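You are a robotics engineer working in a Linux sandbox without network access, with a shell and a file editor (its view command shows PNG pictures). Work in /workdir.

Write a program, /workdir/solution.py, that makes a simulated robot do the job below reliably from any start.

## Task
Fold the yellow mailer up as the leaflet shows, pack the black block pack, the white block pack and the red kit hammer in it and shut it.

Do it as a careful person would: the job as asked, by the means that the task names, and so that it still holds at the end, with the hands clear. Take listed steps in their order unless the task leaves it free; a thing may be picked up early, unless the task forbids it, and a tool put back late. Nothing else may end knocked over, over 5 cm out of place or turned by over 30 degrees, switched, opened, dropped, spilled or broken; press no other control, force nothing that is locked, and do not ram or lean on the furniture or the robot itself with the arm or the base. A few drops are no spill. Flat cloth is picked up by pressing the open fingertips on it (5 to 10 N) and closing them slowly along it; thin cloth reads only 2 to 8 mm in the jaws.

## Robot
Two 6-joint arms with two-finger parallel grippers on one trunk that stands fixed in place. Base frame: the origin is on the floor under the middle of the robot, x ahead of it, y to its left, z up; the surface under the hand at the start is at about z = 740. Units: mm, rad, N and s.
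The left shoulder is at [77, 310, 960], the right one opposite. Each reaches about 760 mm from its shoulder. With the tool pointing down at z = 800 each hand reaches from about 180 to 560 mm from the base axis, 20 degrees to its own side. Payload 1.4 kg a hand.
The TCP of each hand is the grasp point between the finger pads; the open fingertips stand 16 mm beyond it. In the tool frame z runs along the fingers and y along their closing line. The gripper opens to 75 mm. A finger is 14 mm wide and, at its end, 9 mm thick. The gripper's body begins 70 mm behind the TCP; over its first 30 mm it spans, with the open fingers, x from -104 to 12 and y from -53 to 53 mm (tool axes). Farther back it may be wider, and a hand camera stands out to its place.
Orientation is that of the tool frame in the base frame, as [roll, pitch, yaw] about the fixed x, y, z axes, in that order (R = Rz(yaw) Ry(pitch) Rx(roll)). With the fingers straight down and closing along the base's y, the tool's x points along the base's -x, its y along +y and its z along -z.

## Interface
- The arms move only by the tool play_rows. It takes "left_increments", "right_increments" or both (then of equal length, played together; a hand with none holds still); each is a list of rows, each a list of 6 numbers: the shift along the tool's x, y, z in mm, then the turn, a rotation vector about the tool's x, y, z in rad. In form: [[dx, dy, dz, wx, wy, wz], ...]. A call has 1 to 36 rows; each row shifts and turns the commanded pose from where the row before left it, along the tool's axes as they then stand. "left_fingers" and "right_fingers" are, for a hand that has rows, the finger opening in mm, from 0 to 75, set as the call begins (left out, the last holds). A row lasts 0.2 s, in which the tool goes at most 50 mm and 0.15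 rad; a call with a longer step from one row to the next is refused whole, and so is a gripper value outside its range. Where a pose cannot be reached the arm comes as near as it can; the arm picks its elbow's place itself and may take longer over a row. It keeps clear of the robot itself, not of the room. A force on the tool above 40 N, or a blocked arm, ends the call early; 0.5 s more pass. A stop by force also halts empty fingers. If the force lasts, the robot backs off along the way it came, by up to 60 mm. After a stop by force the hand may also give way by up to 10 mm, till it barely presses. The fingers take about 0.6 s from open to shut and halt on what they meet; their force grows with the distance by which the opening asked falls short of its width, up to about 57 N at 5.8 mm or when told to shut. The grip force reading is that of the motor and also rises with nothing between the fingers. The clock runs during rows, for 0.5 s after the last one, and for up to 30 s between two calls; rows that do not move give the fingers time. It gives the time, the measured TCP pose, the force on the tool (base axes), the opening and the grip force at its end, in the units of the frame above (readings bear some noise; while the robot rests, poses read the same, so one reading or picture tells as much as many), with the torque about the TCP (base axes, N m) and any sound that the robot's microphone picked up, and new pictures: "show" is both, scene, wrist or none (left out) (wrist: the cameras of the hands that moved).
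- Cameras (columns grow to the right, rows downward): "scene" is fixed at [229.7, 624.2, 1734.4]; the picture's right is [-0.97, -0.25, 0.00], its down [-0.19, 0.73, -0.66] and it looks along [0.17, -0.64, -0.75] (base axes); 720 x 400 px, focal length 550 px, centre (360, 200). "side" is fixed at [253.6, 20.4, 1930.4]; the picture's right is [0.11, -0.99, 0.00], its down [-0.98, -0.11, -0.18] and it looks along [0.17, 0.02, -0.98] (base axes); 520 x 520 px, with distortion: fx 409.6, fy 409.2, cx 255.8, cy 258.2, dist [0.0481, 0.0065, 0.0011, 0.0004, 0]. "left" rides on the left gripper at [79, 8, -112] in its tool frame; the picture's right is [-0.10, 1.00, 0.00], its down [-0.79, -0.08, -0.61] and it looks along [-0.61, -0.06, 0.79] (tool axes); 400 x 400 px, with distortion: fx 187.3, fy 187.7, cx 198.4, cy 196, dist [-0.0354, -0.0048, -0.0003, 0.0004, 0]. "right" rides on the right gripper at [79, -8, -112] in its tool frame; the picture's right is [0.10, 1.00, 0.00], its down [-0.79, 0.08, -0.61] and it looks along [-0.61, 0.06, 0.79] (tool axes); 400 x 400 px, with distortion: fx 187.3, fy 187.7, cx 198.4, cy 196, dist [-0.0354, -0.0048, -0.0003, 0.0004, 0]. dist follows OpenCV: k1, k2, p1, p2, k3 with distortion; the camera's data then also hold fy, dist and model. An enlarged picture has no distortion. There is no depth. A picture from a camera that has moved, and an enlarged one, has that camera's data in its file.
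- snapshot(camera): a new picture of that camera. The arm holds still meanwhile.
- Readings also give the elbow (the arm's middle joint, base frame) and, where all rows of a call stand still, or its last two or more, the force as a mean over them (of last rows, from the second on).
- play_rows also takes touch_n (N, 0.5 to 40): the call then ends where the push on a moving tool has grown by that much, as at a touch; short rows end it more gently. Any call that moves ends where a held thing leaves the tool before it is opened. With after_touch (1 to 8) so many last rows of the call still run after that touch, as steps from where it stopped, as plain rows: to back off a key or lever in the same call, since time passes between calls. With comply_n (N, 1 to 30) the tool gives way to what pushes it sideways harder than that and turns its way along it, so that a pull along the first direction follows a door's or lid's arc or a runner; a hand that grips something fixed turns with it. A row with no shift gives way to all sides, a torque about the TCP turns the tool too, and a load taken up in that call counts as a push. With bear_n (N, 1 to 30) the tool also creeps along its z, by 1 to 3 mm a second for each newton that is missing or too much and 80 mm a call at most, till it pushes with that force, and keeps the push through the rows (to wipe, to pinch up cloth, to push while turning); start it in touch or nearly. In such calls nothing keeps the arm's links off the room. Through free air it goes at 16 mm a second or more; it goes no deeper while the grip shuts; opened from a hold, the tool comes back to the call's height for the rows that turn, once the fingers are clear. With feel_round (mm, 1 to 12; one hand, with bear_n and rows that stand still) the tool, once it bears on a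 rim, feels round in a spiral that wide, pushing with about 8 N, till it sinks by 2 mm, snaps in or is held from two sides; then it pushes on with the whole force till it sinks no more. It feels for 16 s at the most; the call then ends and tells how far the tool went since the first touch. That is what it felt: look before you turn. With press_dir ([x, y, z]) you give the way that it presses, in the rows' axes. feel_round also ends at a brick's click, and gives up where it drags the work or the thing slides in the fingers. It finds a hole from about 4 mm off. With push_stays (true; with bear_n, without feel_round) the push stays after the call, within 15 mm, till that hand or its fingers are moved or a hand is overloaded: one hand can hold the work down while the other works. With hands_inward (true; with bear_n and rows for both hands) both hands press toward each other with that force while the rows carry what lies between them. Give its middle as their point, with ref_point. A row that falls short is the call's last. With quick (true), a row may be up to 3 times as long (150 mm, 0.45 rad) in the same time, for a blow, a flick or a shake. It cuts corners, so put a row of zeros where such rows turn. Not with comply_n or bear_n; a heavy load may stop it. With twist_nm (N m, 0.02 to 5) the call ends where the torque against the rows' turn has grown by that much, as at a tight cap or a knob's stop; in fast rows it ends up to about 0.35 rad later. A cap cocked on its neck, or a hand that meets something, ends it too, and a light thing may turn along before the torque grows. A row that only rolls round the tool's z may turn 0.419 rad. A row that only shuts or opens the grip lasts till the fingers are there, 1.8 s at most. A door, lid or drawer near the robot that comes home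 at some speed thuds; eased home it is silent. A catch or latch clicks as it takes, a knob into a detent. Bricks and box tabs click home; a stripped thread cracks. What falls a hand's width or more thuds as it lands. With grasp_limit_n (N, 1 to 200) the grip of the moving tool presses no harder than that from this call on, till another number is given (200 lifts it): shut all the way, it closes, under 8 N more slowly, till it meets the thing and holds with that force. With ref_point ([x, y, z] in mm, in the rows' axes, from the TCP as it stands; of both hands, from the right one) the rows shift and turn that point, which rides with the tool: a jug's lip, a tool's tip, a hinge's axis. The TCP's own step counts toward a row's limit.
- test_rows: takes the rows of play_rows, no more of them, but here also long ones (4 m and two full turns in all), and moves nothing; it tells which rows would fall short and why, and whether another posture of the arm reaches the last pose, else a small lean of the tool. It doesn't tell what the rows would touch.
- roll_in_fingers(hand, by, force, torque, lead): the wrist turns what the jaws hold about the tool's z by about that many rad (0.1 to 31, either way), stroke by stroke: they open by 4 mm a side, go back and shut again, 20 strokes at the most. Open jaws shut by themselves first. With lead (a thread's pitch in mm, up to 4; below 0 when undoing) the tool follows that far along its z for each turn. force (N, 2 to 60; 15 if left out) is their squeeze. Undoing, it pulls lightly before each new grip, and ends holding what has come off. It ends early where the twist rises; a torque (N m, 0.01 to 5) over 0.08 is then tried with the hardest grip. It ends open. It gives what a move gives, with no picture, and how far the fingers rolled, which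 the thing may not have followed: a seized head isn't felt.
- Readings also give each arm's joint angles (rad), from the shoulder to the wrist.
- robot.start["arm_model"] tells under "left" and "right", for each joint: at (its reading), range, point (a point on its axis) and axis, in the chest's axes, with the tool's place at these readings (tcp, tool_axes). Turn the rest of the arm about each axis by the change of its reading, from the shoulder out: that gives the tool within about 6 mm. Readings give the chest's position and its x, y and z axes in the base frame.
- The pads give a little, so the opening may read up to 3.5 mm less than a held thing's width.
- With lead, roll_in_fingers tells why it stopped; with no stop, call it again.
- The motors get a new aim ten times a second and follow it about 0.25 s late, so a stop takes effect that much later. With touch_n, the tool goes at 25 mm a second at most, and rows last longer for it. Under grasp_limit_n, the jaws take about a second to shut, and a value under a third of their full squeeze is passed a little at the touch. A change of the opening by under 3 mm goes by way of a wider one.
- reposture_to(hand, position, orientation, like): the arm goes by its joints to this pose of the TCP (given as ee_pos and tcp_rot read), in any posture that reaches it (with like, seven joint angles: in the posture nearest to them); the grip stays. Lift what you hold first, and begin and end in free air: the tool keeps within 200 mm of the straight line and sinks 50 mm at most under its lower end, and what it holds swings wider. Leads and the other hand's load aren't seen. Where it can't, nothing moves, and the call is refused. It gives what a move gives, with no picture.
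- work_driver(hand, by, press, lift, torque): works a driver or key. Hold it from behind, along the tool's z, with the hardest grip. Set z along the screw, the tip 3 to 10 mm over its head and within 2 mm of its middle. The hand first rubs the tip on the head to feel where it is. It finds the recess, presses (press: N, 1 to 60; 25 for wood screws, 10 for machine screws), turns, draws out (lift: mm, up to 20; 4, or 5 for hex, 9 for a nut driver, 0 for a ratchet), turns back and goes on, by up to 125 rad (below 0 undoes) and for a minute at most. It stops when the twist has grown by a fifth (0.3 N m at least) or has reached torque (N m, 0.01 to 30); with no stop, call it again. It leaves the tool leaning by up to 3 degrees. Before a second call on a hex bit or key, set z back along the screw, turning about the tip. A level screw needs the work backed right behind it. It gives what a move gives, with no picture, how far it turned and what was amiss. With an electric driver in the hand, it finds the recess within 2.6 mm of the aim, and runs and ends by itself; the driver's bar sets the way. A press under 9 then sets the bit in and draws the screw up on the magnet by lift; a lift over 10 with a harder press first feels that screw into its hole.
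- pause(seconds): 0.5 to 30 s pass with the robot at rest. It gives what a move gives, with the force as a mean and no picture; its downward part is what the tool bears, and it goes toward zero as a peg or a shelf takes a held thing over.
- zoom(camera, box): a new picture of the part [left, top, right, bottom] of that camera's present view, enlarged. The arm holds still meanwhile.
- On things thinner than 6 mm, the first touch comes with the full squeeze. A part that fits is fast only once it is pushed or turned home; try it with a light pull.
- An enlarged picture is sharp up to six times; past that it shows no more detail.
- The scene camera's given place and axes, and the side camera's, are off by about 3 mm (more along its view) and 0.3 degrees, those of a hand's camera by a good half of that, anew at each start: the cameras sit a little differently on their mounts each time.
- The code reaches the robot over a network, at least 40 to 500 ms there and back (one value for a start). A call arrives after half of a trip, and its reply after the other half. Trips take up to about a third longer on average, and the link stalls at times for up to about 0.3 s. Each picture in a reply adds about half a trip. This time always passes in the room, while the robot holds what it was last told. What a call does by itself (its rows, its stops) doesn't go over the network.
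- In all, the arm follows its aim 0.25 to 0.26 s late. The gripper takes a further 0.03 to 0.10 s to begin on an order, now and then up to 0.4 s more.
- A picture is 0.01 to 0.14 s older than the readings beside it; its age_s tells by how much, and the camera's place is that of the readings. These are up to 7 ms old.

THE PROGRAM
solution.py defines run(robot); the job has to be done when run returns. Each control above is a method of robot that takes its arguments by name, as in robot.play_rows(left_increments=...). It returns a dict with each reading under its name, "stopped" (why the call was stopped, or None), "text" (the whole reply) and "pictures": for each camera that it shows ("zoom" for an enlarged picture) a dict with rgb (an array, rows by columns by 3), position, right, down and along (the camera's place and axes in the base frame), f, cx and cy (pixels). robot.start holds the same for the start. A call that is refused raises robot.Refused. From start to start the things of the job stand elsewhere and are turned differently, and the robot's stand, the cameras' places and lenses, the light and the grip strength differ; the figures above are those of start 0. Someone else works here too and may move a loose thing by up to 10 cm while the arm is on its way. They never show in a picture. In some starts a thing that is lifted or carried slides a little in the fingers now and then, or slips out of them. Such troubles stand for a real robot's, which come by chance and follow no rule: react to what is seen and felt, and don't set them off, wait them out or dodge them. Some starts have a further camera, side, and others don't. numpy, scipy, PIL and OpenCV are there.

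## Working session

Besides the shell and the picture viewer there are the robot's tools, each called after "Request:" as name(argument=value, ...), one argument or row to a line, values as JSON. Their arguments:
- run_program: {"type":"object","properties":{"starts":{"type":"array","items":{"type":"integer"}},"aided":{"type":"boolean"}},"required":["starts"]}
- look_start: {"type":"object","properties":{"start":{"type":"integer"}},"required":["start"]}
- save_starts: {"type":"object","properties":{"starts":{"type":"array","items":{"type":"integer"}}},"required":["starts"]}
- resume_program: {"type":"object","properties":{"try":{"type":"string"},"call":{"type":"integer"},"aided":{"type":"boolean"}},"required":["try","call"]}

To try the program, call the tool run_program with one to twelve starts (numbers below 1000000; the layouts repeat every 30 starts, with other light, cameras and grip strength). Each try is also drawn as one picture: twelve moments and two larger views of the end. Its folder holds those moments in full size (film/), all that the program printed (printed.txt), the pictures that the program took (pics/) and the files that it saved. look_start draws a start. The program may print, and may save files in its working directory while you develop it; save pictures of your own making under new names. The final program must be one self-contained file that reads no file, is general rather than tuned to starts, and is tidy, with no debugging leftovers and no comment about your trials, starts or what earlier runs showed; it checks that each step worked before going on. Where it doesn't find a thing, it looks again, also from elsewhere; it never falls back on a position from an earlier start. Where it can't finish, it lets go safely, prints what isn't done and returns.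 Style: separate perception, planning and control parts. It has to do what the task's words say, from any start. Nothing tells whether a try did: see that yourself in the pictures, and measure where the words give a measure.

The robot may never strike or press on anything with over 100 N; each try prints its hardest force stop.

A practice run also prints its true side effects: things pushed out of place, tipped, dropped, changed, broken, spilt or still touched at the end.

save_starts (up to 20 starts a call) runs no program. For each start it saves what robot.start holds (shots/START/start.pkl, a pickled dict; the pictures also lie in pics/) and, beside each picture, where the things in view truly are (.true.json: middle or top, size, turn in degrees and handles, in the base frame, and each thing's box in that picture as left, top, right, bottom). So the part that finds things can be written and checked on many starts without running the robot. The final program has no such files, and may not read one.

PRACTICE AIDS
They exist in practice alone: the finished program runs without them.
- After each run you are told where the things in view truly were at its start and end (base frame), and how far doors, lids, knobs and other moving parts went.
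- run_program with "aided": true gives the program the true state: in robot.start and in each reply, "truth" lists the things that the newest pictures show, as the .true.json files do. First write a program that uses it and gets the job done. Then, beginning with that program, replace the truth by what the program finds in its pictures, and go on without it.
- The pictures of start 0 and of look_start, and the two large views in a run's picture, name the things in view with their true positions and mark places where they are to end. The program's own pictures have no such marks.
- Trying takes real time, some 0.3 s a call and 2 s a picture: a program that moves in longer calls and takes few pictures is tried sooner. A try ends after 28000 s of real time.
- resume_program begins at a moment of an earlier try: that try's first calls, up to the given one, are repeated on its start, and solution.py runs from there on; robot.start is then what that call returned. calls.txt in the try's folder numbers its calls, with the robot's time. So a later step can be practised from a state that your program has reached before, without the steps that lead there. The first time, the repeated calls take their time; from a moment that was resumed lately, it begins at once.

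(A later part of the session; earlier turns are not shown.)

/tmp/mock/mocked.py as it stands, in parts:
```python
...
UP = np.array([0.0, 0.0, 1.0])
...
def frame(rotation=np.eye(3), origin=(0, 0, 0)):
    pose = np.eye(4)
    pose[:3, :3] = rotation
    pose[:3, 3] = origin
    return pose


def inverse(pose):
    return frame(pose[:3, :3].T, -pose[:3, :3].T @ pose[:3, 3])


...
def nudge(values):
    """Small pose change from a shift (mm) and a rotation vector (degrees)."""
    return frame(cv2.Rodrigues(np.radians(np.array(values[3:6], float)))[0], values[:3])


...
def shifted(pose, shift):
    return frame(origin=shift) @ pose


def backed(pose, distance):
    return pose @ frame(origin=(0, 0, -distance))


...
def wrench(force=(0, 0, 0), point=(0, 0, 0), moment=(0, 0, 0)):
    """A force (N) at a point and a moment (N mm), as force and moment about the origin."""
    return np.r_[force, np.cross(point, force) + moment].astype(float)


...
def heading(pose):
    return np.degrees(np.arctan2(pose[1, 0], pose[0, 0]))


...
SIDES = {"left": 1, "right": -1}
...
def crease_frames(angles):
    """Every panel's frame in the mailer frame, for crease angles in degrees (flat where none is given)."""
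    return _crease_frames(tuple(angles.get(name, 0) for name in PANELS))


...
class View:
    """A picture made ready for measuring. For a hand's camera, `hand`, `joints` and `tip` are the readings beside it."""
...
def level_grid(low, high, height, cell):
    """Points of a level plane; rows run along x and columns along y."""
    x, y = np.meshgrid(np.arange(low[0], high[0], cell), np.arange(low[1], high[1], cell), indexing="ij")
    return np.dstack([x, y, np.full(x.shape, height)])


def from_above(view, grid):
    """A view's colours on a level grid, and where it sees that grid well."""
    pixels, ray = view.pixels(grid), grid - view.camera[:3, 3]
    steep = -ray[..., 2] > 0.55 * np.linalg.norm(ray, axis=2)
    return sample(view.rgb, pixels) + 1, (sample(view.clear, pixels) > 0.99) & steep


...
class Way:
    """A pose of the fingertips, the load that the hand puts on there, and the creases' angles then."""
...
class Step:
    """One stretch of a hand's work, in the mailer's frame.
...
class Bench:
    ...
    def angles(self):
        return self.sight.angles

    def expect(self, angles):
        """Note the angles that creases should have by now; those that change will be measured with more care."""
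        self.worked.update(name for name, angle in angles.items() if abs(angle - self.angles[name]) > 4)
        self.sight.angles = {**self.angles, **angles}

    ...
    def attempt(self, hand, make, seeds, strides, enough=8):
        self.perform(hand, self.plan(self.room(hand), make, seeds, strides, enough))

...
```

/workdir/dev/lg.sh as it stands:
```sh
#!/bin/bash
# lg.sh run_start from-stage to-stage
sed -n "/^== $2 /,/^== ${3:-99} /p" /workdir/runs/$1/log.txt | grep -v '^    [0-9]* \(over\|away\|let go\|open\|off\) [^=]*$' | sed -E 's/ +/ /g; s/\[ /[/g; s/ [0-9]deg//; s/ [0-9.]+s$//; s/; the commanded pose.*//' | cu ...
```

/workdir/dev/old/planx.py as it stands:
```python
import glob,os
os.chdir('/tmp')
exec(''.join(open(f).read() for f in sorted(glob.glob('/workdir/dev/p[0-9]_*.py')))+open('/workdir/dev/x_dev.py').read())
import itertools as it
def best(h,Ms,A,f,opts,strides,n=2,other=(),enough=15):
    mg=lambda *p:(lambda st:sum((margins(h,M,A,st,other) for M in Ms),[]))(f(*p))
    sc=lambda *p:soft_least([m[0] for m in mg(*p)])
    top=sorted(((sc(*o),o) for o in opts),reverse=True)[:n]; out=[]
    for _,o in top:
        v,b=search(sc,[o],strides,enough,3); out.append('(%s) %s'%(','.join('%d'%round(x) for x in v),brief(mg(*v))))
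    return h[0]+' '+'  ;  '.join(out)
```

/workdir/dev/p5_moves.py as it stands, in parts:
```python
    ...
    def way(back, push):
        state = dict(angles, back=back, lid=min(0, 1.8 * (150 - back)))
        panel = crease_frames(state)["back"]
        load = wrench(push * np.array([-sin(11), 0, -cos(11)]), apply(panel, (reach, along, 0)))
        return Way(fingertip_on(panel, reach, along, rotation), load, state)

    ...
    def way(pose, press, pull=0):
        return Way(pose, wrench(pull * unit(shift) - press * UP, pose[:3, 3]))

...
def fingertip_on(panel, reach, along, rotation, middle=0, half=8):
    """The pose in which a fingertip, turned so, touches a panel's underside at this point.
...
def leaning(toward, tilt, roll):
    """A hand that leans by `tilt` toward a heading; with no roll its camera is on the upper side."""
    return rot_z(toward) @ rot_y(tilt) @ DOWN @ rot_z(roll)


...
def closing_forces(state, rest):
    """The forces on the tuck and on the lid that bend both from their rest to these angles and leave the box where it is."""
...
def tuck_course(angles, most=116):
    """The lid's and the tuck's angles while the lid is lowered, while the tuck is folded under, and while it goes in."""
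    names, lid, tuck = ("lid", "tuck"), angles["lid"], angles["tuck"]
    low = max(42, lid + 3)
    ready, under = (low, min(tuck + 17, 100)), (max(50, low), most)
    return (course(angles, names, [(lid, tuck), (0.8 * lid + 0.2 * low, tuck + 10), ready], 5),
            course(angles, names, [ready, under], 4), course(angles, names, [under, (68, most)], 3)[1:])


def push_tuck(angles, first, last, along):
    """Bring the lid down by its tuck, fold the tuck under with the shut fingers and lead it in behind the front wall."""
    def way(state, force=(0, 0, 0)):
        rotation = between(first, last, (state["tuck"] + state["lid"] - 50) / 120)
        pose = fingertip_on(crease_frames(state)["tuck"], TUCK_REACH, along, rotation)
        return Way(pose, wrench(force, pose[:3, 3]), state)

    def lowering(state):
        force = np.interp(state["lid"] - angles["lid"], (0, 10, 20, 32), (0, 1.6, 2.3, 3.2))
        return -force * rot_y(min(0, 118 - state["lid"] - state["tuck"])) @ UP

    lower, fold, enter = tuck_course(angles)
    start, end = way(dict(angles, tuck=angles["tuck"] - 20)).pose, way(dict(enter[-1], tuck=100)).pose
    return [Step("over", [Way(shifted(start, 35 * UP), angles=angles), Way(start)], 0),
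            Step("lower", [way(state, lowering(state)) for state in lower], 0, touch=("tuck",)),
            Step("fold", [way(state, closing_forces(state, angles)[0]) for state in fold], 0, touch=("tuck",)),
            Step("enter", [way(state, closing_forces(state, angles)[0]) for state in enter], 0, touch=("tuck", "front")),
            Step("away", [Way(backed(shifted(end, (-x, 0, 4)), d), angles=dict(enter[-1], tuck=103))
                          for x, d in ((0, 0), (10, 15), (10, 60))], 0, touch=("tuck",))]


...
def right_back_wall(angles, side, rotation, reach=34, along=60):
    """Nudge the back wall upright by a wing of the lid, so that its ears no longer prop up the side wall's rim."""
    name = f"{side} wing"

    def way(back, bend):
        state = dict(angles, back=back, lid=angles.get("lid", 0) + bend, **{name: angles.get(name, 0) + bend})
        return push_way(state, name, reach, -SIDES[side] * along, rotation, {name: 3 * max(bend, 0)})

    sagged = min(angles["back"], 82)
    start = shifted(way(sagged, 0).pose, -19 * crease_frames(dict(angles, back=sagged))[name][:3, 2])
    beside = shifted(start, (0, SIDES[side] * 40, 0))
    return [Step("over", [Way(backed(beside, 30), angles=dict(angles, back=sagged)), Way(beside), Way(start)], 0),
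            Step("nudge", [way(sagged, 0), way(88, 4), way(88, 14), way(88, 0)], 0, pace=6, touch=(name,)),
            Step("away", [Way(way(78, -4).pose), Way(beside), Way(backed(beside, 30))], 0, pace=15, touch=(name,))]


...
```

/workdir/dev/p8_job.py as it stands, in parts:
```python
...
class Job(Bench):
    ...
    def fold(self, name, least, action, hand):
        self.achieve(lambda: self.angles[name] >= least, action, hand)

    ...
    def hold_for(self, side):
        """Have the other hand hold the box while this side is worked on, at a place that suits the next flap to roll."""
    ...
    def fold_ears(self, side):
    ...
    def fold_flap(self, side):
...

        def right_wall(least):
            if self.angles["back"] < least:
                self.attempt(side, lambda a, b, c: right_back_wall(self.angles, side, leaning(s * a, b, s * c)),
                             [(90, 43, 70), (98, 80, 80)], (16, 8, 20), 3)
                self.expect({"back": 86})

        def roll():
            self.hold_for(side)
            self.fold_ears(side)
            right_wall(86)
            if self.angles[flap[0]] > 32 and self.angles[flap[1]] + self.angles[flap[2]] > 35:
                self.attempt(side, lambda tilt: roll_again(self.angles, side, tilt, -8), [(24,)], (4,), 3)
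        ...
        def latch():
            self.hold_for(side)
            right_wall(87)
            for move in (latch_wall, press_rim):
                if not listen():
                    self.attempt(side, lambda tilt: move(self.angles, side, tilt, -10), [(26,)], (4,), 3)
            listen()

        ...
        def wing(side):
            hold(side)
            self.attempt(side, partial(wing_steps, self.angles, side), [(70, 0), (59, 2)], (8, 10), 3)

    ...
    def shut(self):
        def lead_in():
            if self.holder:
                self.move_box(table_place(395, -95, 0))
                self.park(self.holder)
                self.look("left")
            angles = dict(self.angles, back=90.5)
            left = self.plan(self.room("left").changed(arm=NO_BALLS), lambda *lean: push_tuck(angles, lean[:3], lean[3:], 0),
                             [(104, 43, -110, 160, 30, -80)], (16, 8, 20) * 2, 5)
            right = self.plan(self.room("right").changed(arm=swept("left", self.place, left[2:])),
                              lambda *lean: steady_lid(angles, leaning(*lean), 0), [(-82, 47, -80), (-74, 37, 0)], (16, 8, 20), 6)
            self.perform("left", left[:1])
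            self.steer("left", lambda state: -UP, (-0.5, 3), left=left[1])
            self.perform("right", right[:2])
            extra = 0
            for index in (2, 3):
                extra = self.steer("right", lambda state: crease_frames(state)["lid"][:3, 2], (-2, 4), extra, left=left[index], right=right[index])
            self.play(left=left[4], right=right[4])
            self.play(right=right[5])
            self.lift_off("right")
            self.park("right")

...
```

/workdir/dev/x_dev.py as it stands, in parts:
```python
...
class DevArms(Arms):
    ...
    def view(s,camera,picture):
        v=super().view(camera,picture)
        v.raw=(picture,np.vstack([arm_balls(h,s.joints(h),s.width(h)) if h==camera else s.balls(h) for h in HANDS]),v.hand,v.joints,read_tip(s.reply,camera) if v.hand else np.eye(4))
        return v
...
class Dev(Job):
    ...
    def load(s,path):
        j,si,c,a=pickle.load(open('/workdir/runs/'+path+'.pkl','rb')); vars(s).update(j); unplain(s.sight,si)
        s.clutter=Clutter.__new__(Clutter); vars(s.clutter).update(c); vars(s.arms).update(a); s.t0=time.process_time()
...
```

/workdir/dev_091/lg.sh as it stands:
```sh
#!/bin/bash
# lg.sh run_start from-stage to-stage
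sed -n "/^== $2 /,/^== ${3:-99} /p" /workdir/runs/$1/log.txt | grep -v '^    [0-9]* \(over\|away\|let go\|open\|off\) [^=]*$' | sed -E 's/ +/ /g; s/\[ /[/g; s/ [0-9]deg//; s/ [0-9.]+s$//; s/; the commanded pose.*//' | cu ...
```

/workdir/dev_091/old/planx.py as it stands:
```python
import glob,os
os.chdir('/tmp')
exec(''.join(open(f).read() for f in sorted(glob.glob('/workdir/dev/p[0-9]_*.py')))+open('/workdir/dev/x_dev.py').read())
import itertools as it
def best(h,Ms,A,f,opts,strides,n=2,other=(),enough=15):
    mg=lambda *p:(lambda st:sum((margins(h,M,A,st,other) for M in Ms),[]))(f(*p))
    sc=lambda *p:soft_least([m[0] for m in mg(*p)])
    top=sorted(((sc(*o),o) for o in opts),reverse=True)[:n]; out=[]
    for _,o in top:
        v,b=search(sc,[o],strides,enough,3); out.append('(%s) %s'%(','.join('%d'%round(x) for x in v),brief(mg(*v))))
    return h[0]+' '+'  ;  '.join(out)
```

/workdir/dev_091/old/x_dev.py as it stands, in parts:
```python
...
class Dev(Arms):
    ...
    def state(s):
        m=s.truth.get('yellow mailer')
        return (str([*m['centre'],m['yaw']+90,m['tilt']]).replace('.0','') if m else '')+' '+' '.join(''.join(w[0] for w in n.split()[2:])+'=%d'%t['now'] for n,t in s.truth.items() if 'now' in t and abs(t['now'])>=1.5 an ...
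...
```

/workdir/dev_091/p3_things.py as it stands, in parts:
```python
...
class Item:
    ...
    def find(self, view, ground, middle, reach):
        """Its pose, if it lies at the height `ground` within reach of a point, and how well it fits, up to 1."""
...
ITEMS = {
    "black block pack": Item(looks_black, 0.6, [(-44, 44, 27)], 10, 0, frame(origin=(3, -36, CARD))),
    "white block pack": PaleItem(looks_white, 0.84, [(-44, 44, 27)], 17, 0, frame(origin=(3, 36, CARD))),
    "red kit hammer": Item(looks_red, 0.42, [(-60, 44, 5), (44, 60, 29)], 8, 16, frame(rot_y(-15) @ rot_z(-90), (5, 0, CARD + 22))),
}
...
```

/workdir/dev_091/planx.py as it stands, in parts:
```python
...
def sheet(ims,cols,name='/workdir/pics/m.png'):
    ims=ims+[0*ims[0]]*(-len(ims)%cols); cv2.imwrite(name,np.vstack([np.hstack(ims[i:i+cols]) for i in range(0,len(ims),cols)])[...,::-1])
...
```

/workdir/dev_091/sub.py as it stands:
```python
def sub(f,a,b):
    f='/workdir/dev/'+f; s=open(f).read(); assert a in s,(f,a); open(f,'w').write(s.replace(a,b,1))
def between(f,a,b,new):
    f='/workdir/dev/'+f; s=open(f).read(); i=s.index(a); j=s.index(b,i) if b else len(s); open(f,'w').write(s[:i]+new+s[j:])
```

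```bash
cd /workdir/dev; cat p3_things.py; cat planx.py
```

```text
# ---------------------------------------------------------------- perception: the things on the table

def closed(image, diameter):
    return cv2.morphologyEx(image.astype(np.float32), cv2.MORPH_CLOSE, disc(diameter))


def opened(image, diameter):
    return cv2.morphologyEx(image.astype(np.float32), cv2.MORPH_OPEN, disc(diameter))


def distance_to(cells):
    return np.clip(cv2.distanceTransform(np.uint8(~cells), cv2.DIST_L2, 5) - 0.5, 0, 999)


def level_grid(low, high, height, cell):
    """Points of a level plane; rows run along x and columns along y."""
    x, y = np.meshgrid(np.arange(low[0], high[0], cell), np.arange(low[1], high[1], cell), indexing="ij")
    return np.dstack([x, y, np.full(x.shape, height)])


def from_above(view, grid):
    """A view's colours on a level grid, and where it sees that grid well."""
    pixels, ray = view.pixels(grid), grid - view.camera[:3, 3]
    steep = -ray[..., 2] > 0.55 * np.linalg.norm(ray, axis=2)
    return sample(view.rgb, pixels) + 1, (sample(view.clear, pixels) > 0.99) & steep


def looks_red(rgb, cell):
    return (rgb[..., 0] > 1.9 * rgb[..., 1]) & (rgb[..., 2] > 0.55 * rgb[..., 1])


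def looks_black(rgb, cell):
    """Dark and grey, with yellow print on it."""
    bright = np.percentile(rgb[..., 1][rgb[..., 1] > 2], 85) if rgb[..., 1].max() > 2 else 255
    dark = (rgb.max(2) < 0.52 * bright) & (rgb[..., 2] > 0.36 * rgb[..., 0])
    yellow = rgb[..., 2] < 0.62 * np.minimum(rgb[..., 0], rgb[..., 1])
    return closed((dark | yellow) * closed(dark, 30 / cell), 6 / cell)


def looks_white(rgb, cell):
    ground = closed(rgb, 12 / cell)
    return (ground[..., 2] > 0.74 * ground[..., 0]) & (ground[..., 2] > 80) & ~looks_red(rgb, cell)


class Item:
    """A thing to pack. Its x axis runs along it; `shape` is made of rectangles (x from, x to, half the width).

    `sure` is the fit from which it counts as found, and `slot` is its place in the box."""

    def __init__(self, looks, sure, shape, face_height, grip_at, slot):
        self.looks, self.sure, self.shape, self.face_height, self.grip_at, self.slot = looks, sure, shape, face_height, grip_at, slot
        self.width = 2 * shape[0][2]
        self.outline = np.array([(x, y, 0) for low, high, half in shape for y in (-half, half)
                                 for x in np.linspace(low, high, int((high - low) / 15) + 2)])

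    def beyond(self, yaw, cell):
        """How far (mm) the points of a small grid lie outside the thing's outline."""
        points = level_grid((-80, -80), (80.1, 80.1), 0, cell) @ rot_z(yaw)
        return np.min([np.maximum(abs(points[..., 0] - (low + high) / 2) - (high - low) / 2, abs(points[..., 1]) - half)
                       for low, high, half in self.shape], 0)

    def evidence(self, rgb, cell):
        return 2.0 * self.looks(rgb, cell)[..., None] - 1

    def pattern(self, yaw, cell):
        """Weights that favour the thing's face and shun a rim around it."""
        beyond = self.beyond(yaw, cell) - 1
        inside = np.clip(0.5 - beyond / cell, 0, 1)
        rim = (1 - inside) * (beyond < 11)
        return (inside / inside.sum() - rim / rim.sum()) / 2

    def find(self, view, ground, middle, reach):
        """Its pose, if it lies at the height `ground` within reach of a point, and how well it fits, up to 1."""
        yaws, low, high = np.arange(0, 180 * len(self.shape), 5), np.subtract(middle, reach), np.add(middle, reach)
        for cell in (2.5, 1):
            rgb, seen = from_above(view, level_grid(low - 80, high + 80, ground + self.face_height, cell))
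            evidence = np.float32(self.evidence(rgb, cell) * seen[..., None])
            found = []
            for yaw in yaws:
                scores = cv2.matchTemplate(evidence, np.float32(self.pattern(yaw, cell)), cv2.TM_CCORR)
                found.append((scores.max(), yaw, np.unravel_index(scores.argmax(), scores.shape)))
            score, yaw, index = max(found)
            middle = low + cell * np.array(index)
            low, high, yaws = middle - 5, middle + 5, yaw + np.arange(-5, 5.1, 1)
        return frame(rot_z(yaw), (*middle, ground)), score


class PaleItem(Item):
    """A thing that may have the colour of what it lies on, and is known by the shade all round its face."""

    def evidence(self, rgb, cell):
        slope = np.dstack(np.gradient(cv2.GaussianBlur(np.log(rgb[..., 2] + 20), (0, 0), 1 / cell))) / cell
        return np.dstack([super().evidence(rgb, cell), slope / np.sqrt((slope ** 2).sum(2, keepdims=True) + 0.01 ** 2)])

    def pattern(self, yaw, cell):
        inside = np.clip(0.5 - self.beyond(yaw, cell) / 3, 0, 1)
        slope = np.dstack(np.gradient(inside))
        return np.dstack([0.2 * inside / inside.sum(), 0.8 * slope / np.linalg.norm(slope, axis=2).sum()])


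BOARD = TABLE + 8
ITEMS = {
    "black block pack": Item(looks_black, 0.6, [(-44, 44, 27)], 10, 0, frame(origin=(3, -36, CARD))),
    "white block pack": PaleItem(looks_white, 0.84, [(-44, 44, 27)], 17, 0, frame(origin=(3, 36, CARD))),
    "red kit hammer": Item(looks_red, 0.42, [(-60, 44, 5), (44, 60, 29)], 8, 16, frame(rot_y(-15) @ rot_z(-90), (5, 0, CARD + 22))),
}


class Clutter:
    """What else stands on the table: all that has not the table's colour. Cloth is high, wide things are higher, and the leaflet leans back."""

    CORNER, CELL = np.array([150, -850]), 5

    def __init__(self, views, place):
        grid = level_grid(self.CORNER, (900, 550), TABLE, self.CELL)
        local = apply(inverse(place), grid) * (1, 1, 0)
        off_card = np.min([panel.distance(apply(inverse(panel.flat), local)) for panel in PANELS.values()], 0)
        bare, cloth, shown = np.zeros((3, *off_card.shape))
        for view in views:
            rgb, seen = from_above(view, grid)
            tint = np.log(rgb[..., :2] / rgb[..., 2:])
            around = seen & (grid[..., 0] > place[0, 3] - 100) & (off_card > 15) & (off_card < 45)
            if around.sum() > 150:
                alike = np.linalg.norm(tint - np.median(tint[around], 0), axis=2) < 0.22
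                lit = rgb[..., 1] > 0.55 * np.median(rgb[around][:, 1])
                bare += seen * opened(alike & lit | (off_card < 9) | ~seen, 7)
                cloth += seen * (sample(view.card, view.pixels(grid)) - 0.5)
                shown += seen
        taken = (bare <= 0.25 * shown) & (off_card > 9)
        ahead = (off_card > 9) & (abs(grid[..., 1] - place[1, 3]) < 350)
        self.edge = grid[(ahead & ~taken).sum(1) > 0.6 * ahead.sum(1), 0, 0].min(initial=300)
        taken = opened(taken & (grid[..., 0] > self.edge + 15), 3) > 0
        behind = taken & (grid[..., 0] > place[0, 3] + 250) & (abs(grid[..., 1] - place[1, 3] + 70) < 150)
        self.back = grid[behind.sum(1) * self.CELL > 150, 0, 0].min(initial=900)
        beside = (grid[..., 1] > place[1, 3] + 400) & (shown > 0)
        self.layers = [(height, self.CELL * (distance_to(cells) - distance_to(~cells)))
                       for height, cells in ((27, taken), (65, opened(taken & (cloth > 0), 7) > 0), (220, opened(taken & beside, 33) > 0))]

    def gap(self, balls):
        """The least room (mm) between these spheres and the clutter."""
        balls = balls.reshape(-1, 4)
        cells = np.clip((balls[:, :2] - self.CORNER) / self.CELL, 0, np.array(self.layers[0][1].shape) - 1)
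        gaps = [0.9 * (self.back + 0.4 * (balls[:, 2] - TABLE) - balls[:, 0])]
        for height, distances in self.layers:
            beside, above = sample(distances, cells[None, :, ::-1])[0], balls[:, 2] - TABLE - height
            gaps.append(np.where((beside > 0) & (above > 0), np.hypot(beside, above), np.maximum(beside, above + 2 * np.minimum(above, 0))))
        return (np.min(gaps, 0) - balls[:, 3]).min()
import glob,os,pickle,time,sys,json
os.chdir('/tmp')
exec(''.join(open(f).read() for f in sorted(glob.glob('/workdir/dev/p[0-9]_*.py'))))
np.set_printoptions(precision=1,suppress=True,linewidth=200)
def MM(x,y,yaw): return frame(rot_z(yaw),(x,y,740))
def brief(o,n=2): return ' | '.join('%d %s@%s'%x for x in sorted(o)[:n])
def draw(S,v,k=1):
    im=cv2.resize((v.picture['rgb']*(.6+.4*v.clear[...,None])).astype(np.uint8),None,fx=k,fy=k,interpolation=cv2.INTER_CUBIC)
    c=Contours(panel_poses(S.place,S.angles),v.camera[:3,3]); c.project(v); o,p=c.find(v,3)
    for uv,f,s,oo,pp,g in zip(c.pixels,c.free,c.shown,o,p,c.gain):
        if s: cv2.circle(im,[int(x) for x in (uv+.5)*k],1,((0,160,0) if f else (0,0,255)) if pp>(.1 if f else .06) and abs(oo)<2*np.hypot(.5/g,.7) else (255,0,0),-1)
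    return im
def sheet(ims,cols,name='/workdir/pics/m.png'):
    ims=ims+[0*ims[0]]*(-len(ims)%cols); cv2.imwrite(name,np.vstack([np.hstack(ims[i:i+cols]) for i in range(0,len(ims),cols)])[...,::-1])
def load_survey(run):
    raw,T,G=pickle.load(open(f'/workdir/runs/{run}/survey.pkl','rb')); return [View(*r) for r in raw],T,G
def short(n): return ''.join(w[0] for w in n.split()) if ' ' in n else n[0].upper()
def unplain(d):
    S=Sight(); vars(S).update(d); S.angles=dict(S.angles); S.errors={h:ArmErrors(h,v) for h,v in d['ev'].items()}; return S
def load_look(f,i=0):
    got,M,A=pickle.load(open(f,'rb')); pre,raw,worked,_=got[i]
    return unplain(pre),[View(*r) for r in raw],worked,M,A
def looks(*runs): return [f for r in runs for f in sorted(glob.glob(f'/workdir/runs/{r}/look*.pkl'),key=lambda f:(f.split('/')[-2],int(f.split('look')[-1][:-4])))]
class Rb: pass
def job(run,call):
    """A Job restored from a saved state, for planning offline."""
    j,si,c,a=pickle.load(open(f'/workdir/runs/{run}/s{call}.pkl','rb')); J=Job.__new__(Job); vars(J).update(j); J.sight=unplain(si)
    J.clutter=Clutter.__new__(Clutter); vars(J.clutter).update(c); J.arms=Arms.__new__(Arms); vars(J.arms).update(a); J.arms.errors=J.sight.errors; return J
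def profile(room,step,every=1):
    for w in step.ways[::every]:
        j=solve_joints(room.hand,(room.place@w.pose)[None])[0]; b=arm_balls(room.hand,j,step.width); bl=moved_balls(inverse(room.place),b)[0]; fr=crease_frames(w.angles or room.angles)
        g=sorted(((p.distance(apply(inverse(fr[n]),bl[:,:3]))-bl[:,3]).min(),short(n),(p.distance(apply(inverse(fr[n]),bl[:,:3]))-bl[:,3]).argmin()) for n,p in PANELS.items() if n not in step.touch)[:2]
        yield w,' '.join('%s %.0f #%d'%(n,d,i) for d,n,i in g)+' table %.0f clut %.0f reach %.0f'%((bl[:,2]-bl[:,3]).min(),room.clutter.gap(b),room.reach(room.place@w.pose))
```

```bash
cd /workdir/dev; ./lg.sh 092_start4 3 6 | grep -v MOVED | head -70; ls ../runs/092_start6/find*
```

```text
== 3 folding up the back wall call 131 t325 cpu44
 plan l [28.] 2 clutter@swing | 5 left wing@swing
 plan r [0 -215 -138 20 0] 10 right inner@press | 10 right inner@stay
 134 press r [-3 -218 3] err [-3 -3 -2] w 49.9 
 137 down l [120 135 39] err [1 -2 5] w 26.4 
 138 close l [120 135 36] err [1 -1 2] w 2.1 lbe=52
 139 squeeze l [119 134 36] err [1 1 0] w 2.1 
 141 swing l [33 140 56] err [-6 2 0] w 2.0 lbe=-44 lw=-47 rbe=-9
 142 off r [-1 -216 60] err [-1 -1 -5] w 49.9 rbe=-18
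 plan r [-110 20 180] 11 back@lean | 11 back@off
 144 over r [31 -52 61] err [1 -3 3] w 0.0 B=145 L=5 rbe=-21
 145 touch r [19 -46 39] err [-9 -1 -4] w 0.0 
 147 lean r [10 -46 30] err [-8 -1 1] w 0.0 F=79 B=152 lw=-40 rbe=-45
 147 swing l [28 140 53] err [-5 2 0] w 1.9 
 148 off r [23 -67 107] err [-1 0 -5] w 0.0 B=148 rbe=-34 M(-4,-0,0.1)
 148 ease l [34 138 55] err [-6 0 -1] w 1.9 
 150 swing l [66 151 54] err [-4 1 0] w 1.9 B=92 lbe=-12 lw=-13 M(1,-4,4.1)
 151 let go l [68 150 55] err [-3 0 1] w 49.4 L=1 lbe=-6 lw=-20
156 t412 look l (420,-255,30.8) 0.88 d(-1,-2,-0.7) F=79[79] B=90[91] lbe=-6[-6] lw=-21[-20] rbe=-22
== 4 folding the right ears in call 156 t412 cpu52
 plan l [32] 10 front@swing | 10 front@close
 159 down l [-79 57 52] err [-3 -1 5] w 35.6 
 160 close l [-79 57 52] err [-3 -1 5] w 2.4 
 161 swing l [-70 55 54] err [-2 -3 5] w 2.4 F=87 B=90
 162 press l [-71 57 51] err [-3 -1 3] w 2.4 
 place (336,-191,-16.0) slide 1 2 clutter@over | 5 left front ear@squeeze
 163 tip l [-68 63 80] err [-3 -15 12] w 2.4 M(0,21,-0.3)
 164 carry l [-29 188 73] err [-1 -12 5] w 2.4 rfe=-10 M(-13,104,-45.3)
 165 level l [-68 57 51] err [0 -1 3] w 2.4 lo=3 M(2,3,0.9)
169 t447 look r (356,-182,-15.1) 0.78 d(1,1,-0.6) F=84[88]
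 plan r [46. 36. 15. 74. 30. 0.] -6 right front ear@over | 5 right front ear@push
169 TROUBLE the right hand has no room for 'over' because of right front ear
181 t481 look r (356,-182,-15.1) 0.86 d(2,1,-0.6)
 plan l [32] 10 front@swing | 10 front@close
 185 down l [-70 59 51] err [-2 1 3] w 36.2 
 186 close l [-70 58 51] err [-1 0 2] w 2.0 B=87 M(2,-1,0.6)
 187 swing l [-69 58 52] err [0 0 4] w 2.0 
 188 press l [-70 58 50] err [-2 0 1] w 2.0 
 place (400,-247,-10.0) slide 13
 189 tip l [-68 47 77] err [0 -1 4] w 2.0 lo=0 M(3,-5,0.6)
 190 carry l [-8 -14 82] err [5 -5 8] w 2.0 M(66,-61,5.6)
 191 level l [-70 55 51] err [-2 -3 3] w 2.0 M(-0,-7,0.8)
195 t520 look r (404,-260,-10.2) 0.89 d(2,-0,-0.7)
 plan r [110 20 15 74 30 0] 7 right front ear@push | 11 right front ear@back
 199 push r [-32 -77 27] err [-4 1 -1] w 0.1 rfe=137 rbe=-22
 200 back r [-21 -121 27] err [0 0 -1] w 0.1 rfe=81
205 t556 look r (406,-257,-9.8) 0.87 d(2,1,-0.3) rfe=81[81]
 plan r [106. 35. 92. 115. 70. 92.] 6 right back ear@push | 6 right back ear@over
 209 push r [40 -77 24] err [5 -7 -3] w 0.0 B=80 rbe=140
 210 back r [20 -115 25] err [0 0 -2] w 0.0 rbe=88
 211 away r [7 -181 67] err [1 1 -3] w 0.0 rbe=84
215 t598 look r (407,-257,-10.0) 0.83 d(2,0,-0.5) B=81[80] rbe=84
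== 5 folding the left ears in call 215 t598 cpu83
 plan r [32] 10 front@close | 10 front@swing
 221 down r [-68 -60 50] err [3 -2 2] w 35.8 
 222 close r [-68 -60 50] err [2 -2 2] w 2.4 M(3,-2,-0.5)
 223 swing r [-66 -60 50] err [2 -2 2] w 2.4 
 224 press r [-66 -60 49] err [2 -2 1] w 2.4 
 place (400,-247,-10.0) slide 14
 225 tip r [-67 -69 56] err [1 -2 1] w 2.4 ro=8
 226 carry r [-69 -64 56] err [7 -6 0] w 2.4 M(1,1,0.5)
 227 level r [-67 -61 49] err [1 -3 1] w 2.4 ro=1 M(2,-2,-0.7)
231 t642 look l (407,-257,-10.4) 0.83 d(-1,-3,0.1)
 plan l [116 46 240 74 45 180] 10 left front ear@push | 10 left front ear@back
 235 push l [-36 72 25] err [-8 -5 -2] w 0.1 lfe=159
 236 back l [-25 119 26] err [-4 -1 -2] w 0.1 lfe=96
241 t680 look l (412,-257,-11.0) 0.83 d(3,-1,-0.5) lfe=93[95]
 plan l [108. 66. 105. 118. 64. 90.] 6 left back ear@push | 9 left back ear@over
 245 push l [36 71 27] err [-3 1 -4] w 0.0 B=76 lbe=144
 246 back l [21 115 29] err [-3 0 -4] w 0.0 lbe=89
../runs/092_start6/find344b.pkl
../runs/092_start6/find347b.pkl
../runs/092_start6/find362b.pkl
../runs/092_start6/find364w.pkl
../runs/092_start6/find367w.pkl
../runs/092_start6/find373w.pkl
../runs/092_start6/find376w.pkl
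../runs/092_start6/find382w.pkl
../runs/092_start6/find385w.pkl
../runs/092_start6/find391w.pkl
../runs/092_start6/find393w.pkl
../runs/092_start6/find396w.pkl
../runs/092_start6/find402w.pkl
../runs/092_start6/find405w.pkl
../runs/092_start6/find411w.pkl
../runs/092_start6/find414w.pkl
../runs/092_start6/find64b.pkl
../runs/092_start6/find64r.pkl
../runs/092_start6/find64w.pkl
```

```bash
cd /workdir/dev; for r in ../runs/091_start* ../runs/092_start*; do n=$(basename $r); echo "# $n: $(./lg.sh $n 5 7 | grep -B3 -A2 nudge | grep 'look\|plan l.*nudge\|[0-9] nudge\|[0-9] away\|[0-9] over' | sed -E 's/ *[0-9]+ t[0-9]+ look . \([^)]*\) [0-9.]+ d\([^)]*\)//; s/ err [^w]*w [0-9.]+//; s/left //g; s/^ *[0-9]+ //' | tr '\n' ';' | cut -c1-330)"; done
```

```text
# 091_start10: away l [7 189 59] lbe=86; B=73[73] lbe=85[86]; plan l [106. 88. 80.] 5 wing@nudge | 7 reach@over;nudge l [82 131 135] B=92;
# 091_start11: away l [3 180 70] lbe=86; B=76[76] lbe=85[86]; plan l [114. 96. 80.] 5 wing@nudge | 5 wing@over;nudge l [83 133 135] B=92;
# 091_start12:  lfe=85[82] lbe=88[88]; plan l [114. 96. 80.] 4 wing@over | 5 wing@nudge;nudge l [81 131 134] F=89 B=92 L=2 lw=2;
# 091_start14:  lbe=86[88]; plan l [106. 92. 80.] 5 wing@nudge | 8 wing@over;nudge l [82 131 135] B=92;
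# 091_start15:  lfe=88[92] lbe=86; plan l [114. 96. 80.] 4 wing@over | 5 wing@nudge;nudge l [82 132 133] B=92;
# 091_start16: 
# 091_start17: away l [6 186 60] lbe=88; B=71[70] lbe=87[88]; plan l [106. 88. 80.] 5 wing@nudge | 5 reach@over;nudge l [83 131 135] B=92; rfe=90[83]; plan l [98 80 80] 6 wing@nudge | 7 reach@over;over l [112 133 131] lt=56 li=31 M(-1,3,0.5);nudge l [81 132 135] ;away l [110 201 128] B=92; rfe=91[83]; plan l [98 80 80] 6 wing@nudge | 11 reach@
# 091_start18: away l [5 188 56] lbe=86; B=76[75] lbe=86[86]; plan l [114. 92. 80.] 4 wing@over | 5 wing@nudge;nudge l [82 132 135] B=92 L=2 lw=2;
# 091_start19: away l [5 183 66] lbe=87; B=74[74] lbe=85[87] rt=4[1]; plan l [106. 88. 80.] 5 wing@nudge | 8 wing@over;nudge l [81 131 136] B=92 L=2;
# 091_start3: away l [3 189 57] lbe=84; lbe=83[84]; plan l [114. 96. 80.] 5 wing@nudge | 5 wing@over;nudge l [80 131 135] B=92 L=2 lw=2;
# 091_start5: away l [3 181 66] lbe=86; B=77[77] lbe=86[86]; plan l [106. 88. 80.] 5 wing@nudge | 8 wing@over;nudge l [81 131 134] B=92;
# 091_start9: away l [21 180 78] lbe=87; B=72[71] lbe=87[87] ro=-3[0]; plan l [98 80 80] 9 reach@over | 10 wing@nudge;nudge l [45 119 136] lw=70;away l [88 206 132] B=83 lw=63; lt=29[22] li=61[68] ro=-3[0]; plan l [98 80 80] 10 wing@nudge | 18 reach@away;over l [84 138 135] lbe=82 lw=64 lo=53 lt=21;nudge l [44 118 135] lw=67 lo=51 li=63;away 
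# 092_start0: away l [4 187 60] lbe=86; B=77[76] lfe=91[94] lbe=84[86]; plan l [114. 92. 80.] 4 wing@over | 5 wing@nudge;nudge l [81 132 133] B=92 L=2 lw=2; F=85[88] rfe=80[76]; plan l [98 80 80] 6 wing@nudge | 10 reach@over;over l [112 134 132] lt=0 li=0 M(1,3,-0.0);nudge l [80 131 136] lo=18;away l [108 200 128] B=91;
# 092_start1: away l [5 187 66] lbe=85; lbe=85; plan l [114. 96. 80.] 5 wing@nudge | 5 wing@over;nudge l [79 130 135] B=92 L=2 lw=2;
# 092_start13: away l [4 184 60] lbe=86; B=74[74] lbe=85[86]; plan l [106. 88. 80.] 5 wing@nudge | 8 wing@over;nudge l [80 131 132] B=92;
# 092_start14: away l [6 185 63] lbe=86; B=76[75] lbe=84[86]; plan l [114. 96. 80.] 5 wing@nudge | 5 wing@over;nudge l [81 129 136] B=92;
# 092_start16: away l [7 189 58] lbe=84; lbe=83[84]; plan l [114. 88. 80.] 4 wing@over | 5 wing@nudge;nudge l [80 132 134] B=92 L=2 lw=2;away l [108 198 121] B=88; B=87[86] lfe=83[90] lo=89 lt=90[79] li=95[101] rbe=88[85]; plan l [98 80 80] 6 wing@nudge | 6 reach@over;nudge l [80 132 135] lt=80;away l [107 200 127] B=91;
# 092_start17: away l [4 187 59] lbe=86; B=74[74] lbe=85[86] ro=-3[0]; plan l [114. 92. 80.] 4 wing@over | 5 wing@nudge;nudge l [80 134 133] B=92;
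# 092_start2: away l [7 187 59] lbe=87; B=71[70] lbe=86[87]; plan l [106. 88. 80.] 5 wing@nudge | 8 wing@over;nudge l [83 129 134] B=92;
# 092_start4: away l [3 188 60] lbe=86; B=76[76] lbe=85; plan l [158. 77. 112.] -4 wing@over | 6 wing@nudge;;; plan l [158. 77. 120.] -3 wing@over | 6 wing@nudge;over l [130 128 124] B=69 lw=-29 M(-1,0,-0.4);nudge l [85 128 134] lw=-26; lt=31[20] li=38[49] ro=-3[1]; plan l [118. 80. 80.] -3 wing@over | 5 wing@nudge;over l [141 117 120] B=82 l
# 092_start6: away l [7 187 64] lbe=86; lbe=85[86]; plan l [114. 96. 80.] 5 wing@nudge | 5 wing@over;nudge l [80 130 134] F=89 B=92 L=2 lw=2;
# 092_start7: away l [0 188 55] lbe=87; B=76[75] lbe=86[87]; plan l [114. 96. 80.] 5 wing@nudge | 5 wing@over;nudge l [79 131 132] B=92;
# 092_start8: away l [3 183 65] lbe=86; B=74[74] lbe=85[86]; plan l [114. 96. 80.] 5 wing@nudge | 5 wing@over;nudge l [82 132 136] B=92 L=2 lw=2;
# 092_start9: away l [9 189 59] lbe=86; B=75[74] lbe=85[86]; plan l [114. 96. 80.] 5 wing@nudge | 5 wing@over;nudge l [80 132 133] F=89 B=92 L=2 lw=2;
```

```bash
cd /workdir/dev; cat > /tmp/w.py <<'E'
exec(open('/workdir/dev/planx.py').read())
ims=[]
for f in ('092_start6/find367w','092_start6/find405w'):
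    raw,cam,n,ground,middle,reach,t=pickle.load(open(f'/workdir/runs/{f}.pkl','rb')); v=View(*raw); v.camera=cam
    ims.append(v.picture['rgb'].astype(np.uint8))
    rgb,seen=from_above(v,level_grid(middle-100,middle+100,ground+17,.5)); ims.append((rgb*(.5+.5*seen[...,None])).clip(0,255).astype(np.uint8)[::-1,::-1])
sheet(ims,4)
E
OMP_NUM_THREADS=1 python3 /tmp/w.py
```

```text
(no output)
```

View /workdir/pics/m.png

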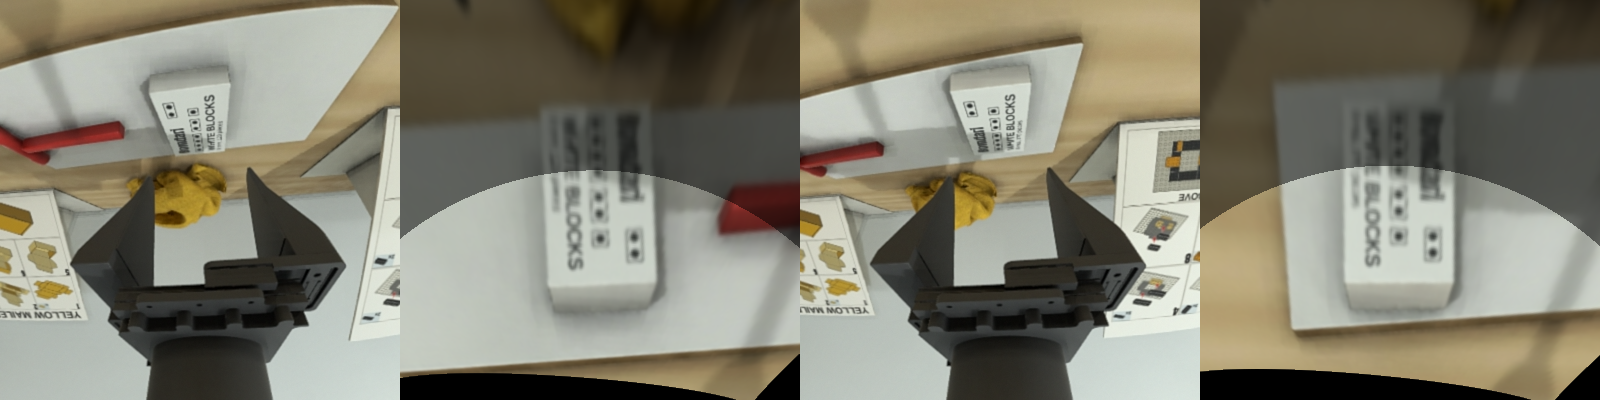

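```bash
cd /workdir/dev; grep -h 'find' ../runs/09[12]_start*/log.txt | grep -v z742 | awk '{print $2,$4,$6}' | sort | awk '{k=$1" "$2; a[k]=a[k]" "$3} END{for(k in a) print k":"a[k]}'; for r in ../runs/092_start*; do echo "$(basename $r) $(sed -n '/^== 3/,/^== 4/p' $r/log.txt | grep -o 'lw=[-0-9]*' | tr '\n' ' ') $(grep -A1 '^== 3' $r/log.txt | tail -1 | cut -c1-70)"; done
```

```text
red (592,-28,-167.0): fit
red (576,160,-85.0): fit
red (539,250,27.0): fit
red (495,248,80.0): fit
red (481,173,-107.0): fit
red (480,172,-108.0): fit
red (391,-146,-106.0): fit
red (382,-94,71.0): fit
red (382,-91,72.0): fit
red (334,258,179.0): fit
0 the: call call call call call call call call call call call call call call call call call call call call call call call call
red (560,178,-71.0): fit
red (560,177,-71.0): fit
red (539,249,27.0): fit
red (502,198,-9.0): fit
red (498,198,-9.0): fit
red (495,248,78.0): fit
red (379,-88,-109.0): fit
red (582,152,3.0): fit
red (475,164,-105.0): fit
red (403,145,-146.0): fit
red (388,-85,-107.0): fit fit
red (367,156,-170.0): fit fit fit
red (366,158,-170.0): fit
black z748: 0.24 0.24 0.25 0.25 0.25 0.25 0.25 0.25 0.25 0.26 0.26 0.26 0.26 0.26 0.26 0.26 0.26 0.26 0.26 0.26 0.26 0.26 0.26 0.26 0.26 0.26 0.27 0.27 0.27 0.27 0.27 0.27 0.27 0.27 0.27 0.27 0.27 0.27 0.27 0.27 0.27 0.27 0.27 0.27 0.27 0.27 0.27 0.27 0.27 0.27 0.27 0.27 0.28 0.28 0.28 0.30 0.30 0.31 0.31 0.32 0.36 0.36 0.37 0.46 0.49 0.53 0.54 0.55 0.57 0.63 0.64 0.65 0.65 0.65 0.65 0.67 0.69 0.69 0.71 0.71 0.73 0.73 0.74 0.74 0.75 0.75 0.77 0.77 0.77 0.78 0.78 0.78 0.78 0.79 0.80 0.80 0.80 0.81 0.81 0.81 0.81 0.81 0.81 0.81 0.81 0.81 0.81 0.82 0.82 0.82 0.83 0.84 0.84 0.87 0.87 0.87 0.88 0.88 0.88 0.89 0.89 0.90 0.90 0.92 0.92 0.93 0.93 0.93 0.94 0.94 0.94 0.94 0.95 0.95 0.95 0.95 0.95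 0.96 0.96 0.96 0.97 0.97
red (532,111,-102.0): fit
red (531,108,-102.0): fit
red (500,198,-9.0): fit
red (384,-88,-108.0): fit
white z743: 0.91 0.92 0.94 0.94 0.94 0.96 0.96 0.96 0.97 0.97 0.97 0.97 0.97 0.97 0.97 0.97 0.98
red (619,131,17.0): fit
red (426,148,-162.0): fit
red (382,-86,71.0): fit
red (582,156,-9.0): fit
red (576,148,1.0): fit
red (572,151,2.0): fit
red (558,180,-71.0): fit
red (530,112,-102.0): fit fit
red (510,250,-8.0): fit
red (480,174,-107.0): fit
red (385,-88,72.0): fit
red (364,158,-170.0): fit fit
red (618,129,17.0): fit
red (614,128,16.0): fit
red (610,64,-26.0): fit
red (584,168,-13.0): fit
red (496,246,80.0): fit
red (405,142,-146.0): fit
red (385,-109,-108.0): fit
red (383,-100,73.0): fit
red (314,262,179.0): fit
red (605,62,-28.0): fit
red (602,72,1.0): fit
red (581,151,2.0): fit
red (558,179,-71.0): fit
red (511,249,-8.0): fit
red (386,-93,71.0): fit
red (383,-88,-107.0): fit
red (353,-165,65.0): fit
red (606,74,1.0): fit
red (582,166,-14.0): fit
red (581,166,-14.0): fit
red (579,158,-86.0): fit
red (481,171,-108.0): fit
red (474,164,-105.0): fit
red (382,-146,-108.0): fit
red (364,155,-170.0): fit
white z748: 0.53 0.56 0.57 0.58 0.59 0.59 0.60 0.62 0.62 0.63 0.63 0.64 0.64 0.65 0.65 0.66 0.66 0.66 0.68 0.68 0.68 0.70 0.71 0.71 0.72 0.75 0.75 0.75 0.75 0.76 0.77 0.83 0.85 0.86 0.87 0.88 0.90 0.91 0.91 0.91 0.91 0.92 0.92 0.92 0.92 0.92 0.92 0.92 0.92 0.92 0.93 0.93 0.93 0.93 0.93 0.93 0.94 0.94 0.94 0.94 0.95 0.95 0.95 0.95 0.95 0.95 0.95 0.95 0.95 0.95 0.95 0.96 0.96 0.96 0.96 0.96 0.96 0.96 0.96 0.96 0.96 0.96 0.96 0.96 0.96 0.96 0.96 0.96 0.96 0.96 0.96 0.96 0.96 0.96 0.96 0.96 0.96 0.96 0.97 0.97 0.97 0.97 0.97 0.97 0.97 0.97 0.97 0.97 0.97
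red (621,133,18.0): fit
red (525,143,-8.0): fit
red (508,248,-8.0): fit fit
red (610,71,1.0): fit
red (524,143,-9.0): fit
red (508,250,-8.0): fit
red (474,162,-105.0): fit fit
red (410,81,-176.0): fit fit
red (404,144,-146.0): fit fit
red (392,-131,-108.0): fit
red (366,154,-170.0): fit
black z743: 0.28 0.29 0.30 0.35 0.36 0.37 0.57 0.62 0.73 0.75 0.75 0.76 0.80 0.80 0.83 0.83 0.85 0.88 0.91 0.94 0.94 0.95 0.95 0.96
red (626,126,170.0): fit
red (600,72,2.0): fit
red (587,157,-8.0): fit
red (506,248,-8.0): fit
red (496,250,80.0): fit
red (480,172,-107.0): fit fit
red (427,148,-162.0): fit
red (334,-213,-124.0): fit
red (612,59,-27.0): fit
red (605,62,-26.0): fit
red (584,157,-8.0): fit
red (579,168,-13.0): fit
red (528,111,-103.0): fit fit
red (524,144,-9.0): fit
red (504,198,-9.0): fit
red (317,258,179.0): fit
092_start0    plan l [22] 3 table@swing | 3 table@swing 0.2s
092_start1    plan l [24.] 0 clutter@swing | 8 table@swing 0.3s
092_start13    plan l [22] 3 table@swing | 3 table@swing 0.2s
092_start14    plan l [22] 3 table@swing | 3 table@swing 0.1s
092_start16    plan l [22] 3 table@swing | 3 table@swing 0.1s
092_start17    plan l [22] 3 table@swing | 3 table@swing 0.2s
092_start2    plan l [22] 3 table@swing | 3 table@swing 0.2s
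092_start4 lw=-47 lw=-40 lw=-13 lw=-20 lw=-21    plan l [28.] 2 clutter@swing | 5 left wing@swing 0.4s
092_start6    plan l [22] 3 table@swing | 3 table@swing 0.3s
092_start7 lw=-4 lw=10 lw=1    plan l [26.] 0 clutter@swing | 0 clutter@close 1.3s
092_start8    plan l [22] 0 clutter@swing | 3 table@swing 0.3s
092_start9    plan l [22] 3 table@swing | 3 table@swing 0.2s
```

```bash
cd /workdir/dev; cat > /tmp/e.py <<'E'
import sys; sys.path.insert(0,'/workdir/dev')
from sub import *
sub('p3_things.py','''def from_above(view, grid):
    """A view's colours on a level grid, and where it sees that grid well."""
    pixels, ray = view.pixels(grid), grid - view.camera[:3, 3]
    steep = -ray[..., 2] > 0.55 * np.linalg.norm(ray, axis=2)
''','''def from_above(view, grid):
    """A view's colours on a level grid, and where it sees that grid well: the farther off, the steeper it must look down."""
    pixels, ray = view.pixels(grid), grid - view.camera[:3, 3]
    distance = np.linalg.norm(ray, axis=2)
    steep = -ray[..., 2] > np.interp(distance, (300, 400), (0.35, 0.55)) * distance
''')
sub('p5_moves.py','''    beside = shifted(start, (0, SIDES[side] * 40, 0))
    return [Step("over", [Way(backed(beside, 30), angles=dict(angles, back=sagged))''','''    beside = shifted(start, 40 * wing[:3, 0])
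    return [Step("over", [Way(backed(beside, 30), angles=dict(angles, back=sagged))''')
sub('p5_moves.py','''    start = shifted(way(sagged, 0).pose, -19 * crease_frames(dict(angles, back=sagged))[name][:3, 2])
''','''    wing = crease_frames(dict(angles, back=sagged))[name]
    start = shifted(way(sagged, 0).pose, -19 * wing[:3, 2])
''')
sub('p5_moves.py','''        pose = fingertip_on(crease_frames(state)["tuck"], TUCK_REACH, along, rotation)
        return Way(pose, wrench(force, pose[:3, 3]), state)
''','''        reach = np.interp(state["lid"] + state["tuck"], (100, 120, 145), (24, 28, TUCK_REACH))
        pose = fingertip_on(crease_frames(state)["tuck"], reach, along, rotation)
        return Way(pose, wrench(force, pose[:3, 3]), state)
''')
sub('p5_moves.py','''    start, end = way(dict(angles, tuck=angles["tuck"] - 20)).pose, way(dict(enter[-1], tuck=100)).pose
    return [Step("over", [Way(shifted(start, 35 * UP), angles=angles), Way(start)], 0),
            Step("lower", [way(state, lowering(state)) for state in lower], 0, touch=("tuck",)),
            Step("fold", [way(state, closing_forces(state, angles)[0]) for state in fold], 0, touch=("tuck",)),''','''    start, end = shifted(way(angles).pose, -14 * crease_frames(angles)["tuck"][:3, 2]), way(dict(enter[-1], tuck=100)).pose
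    return [Step("over", [Way(shifted(start, 35 * UP), angles=angles), Way(start)], 0),
            Step("lower", [way(state, lowering(state)) for state in lower], 0, touch=("tuck", "lid")),
            Step("fold", [way(state, closing_forces(state, angles)[0]) for state in fold], 0, touch=("tuck", "lid")),''')
sub('p5_moves.py','''(0.8 * lid + 0.2 * low, tuck + 10), ready], 5),''','''(0.8 * lid + 0.2 * low, tuck + 8), ready], 5),''')
sub('p5_moves.py','''min(tuck + 17, 100))''','''min(tuck + 14, 100))''')
sub('p8_job.py','''            angles = dict(self.angles, back=90.5)
''','''            angles = dict(self.angles, back=90.5, lid=self.angles["lid"] + self.angles["back"] - 90.5)
''')
sub('p8_job.py','''        def right_wall(least):
            if self.angles["back"] < least:
                self.attempt(side, lambda a, b, c: right_back_wall(self.angles, side, leaning(s * a, b, s * c)),
                             [(90, 43, 70), (98, 80, 80)], (16, 8, 20), 3)
                self.expect({"back": 86})

        def roll():
            self.hold_for(side)
            self.fold_ears(side)
            right_wall(86)
''','''        def nudge():
            self.hold_for(side)
            self.attempt(side, lambda a, b, c: right_back_wall(self.angles, side, leaning(s * a, b, s * c)),
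                         [(90, 43, 70), (98, 80, 80)], (16, 8, 20), 3)
            self.expect({"back": 90})

        def roll():
            self.hold_for(side)
            self.fold_ears(side)
            self.fold("back", 85, nudge, side)
''')
sub('p8_job.py','''            right_wall(87)
''','''            if self.angles["back"] < 87:
                nudge()
''')
E
python3 /tmp/e.py; cat > /tmp/w.py <<'E'
exec(open('/workdir/dev/planx.py').read())
from collections import defaultdict
out=defaultdict(list)
for f in sorted(glob.glob('/workdir/runs/092_start*/find*w.pkl')+glob.glob('/workdir/runs/091_start1[0-9]/find*w.pkl')+glob.glob('/workdir/runs/092_start*/find*r.pkl')+glob.glob('/workdir/runs/092_start*/find*b.pkl')):
    raw,cam,n,ground,middle,reach,t=pickle.load(open(f,'rb'))
    if reach!=40: continue
    v=View(*raw); v.camera=cam; p,fit=ITEMS[n].find(v,ground,middle,reach)
    d=inverse(frame(origin=(*middle,ground)))@p; dy=(heading(p)-t['yaw']+45)%90-45 if t else 0
    out[n].append('%.2f/%.0f/%.0f'%(fit,np.linalg.norm(d[:2,3]),dy))
for n in out: print(n,' '.join(sorted(out[n])))
E
OMP_NUM_THREADS=1 python3 /tmp/w.py
```

```text
white block pack 0.62/52/-17 0.69/23/3 0.71/37/2 0.71/4/0 0.76/35/3 0.77/36/2 0.81/4/1 0.85/1/1 0.87/1/1 0.89/3/0 0.90/0/0 0.91/2/0 0.91/3/0 0.92/1/0 0.92/1/0 0.92/3/0 0.93/1/0 0.93/2/1 0.94/1/0 0.94/2/-2 0.94/2/1 0.94/4/1 0.95/1/-2 0.95/1/0 0.95/1/0 0.95/1/0 0.95/1/0 0.95/2/0 0.95/2/1 0.96/0/0 0.96/1/0 0.96/4/1
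black block pack 0.76/10/0 0.78/10/0 0.78/4/-1 0.79/5/0 0.79/8/1 0.80/4/-1 0.80/5/0 0.80/8/0 0.81/8/0 0.82/5/-1 0.82/8/-1 0.84/7/0
red kit hammer 0.72/5/1 0.73/4/0 0.79/1/-0 0.82/1/1 0.83/2/-0 0.84/2/-0 0.84/7/-1 0.85/2/0 0.86/3/-1 0.86/4/-0
```

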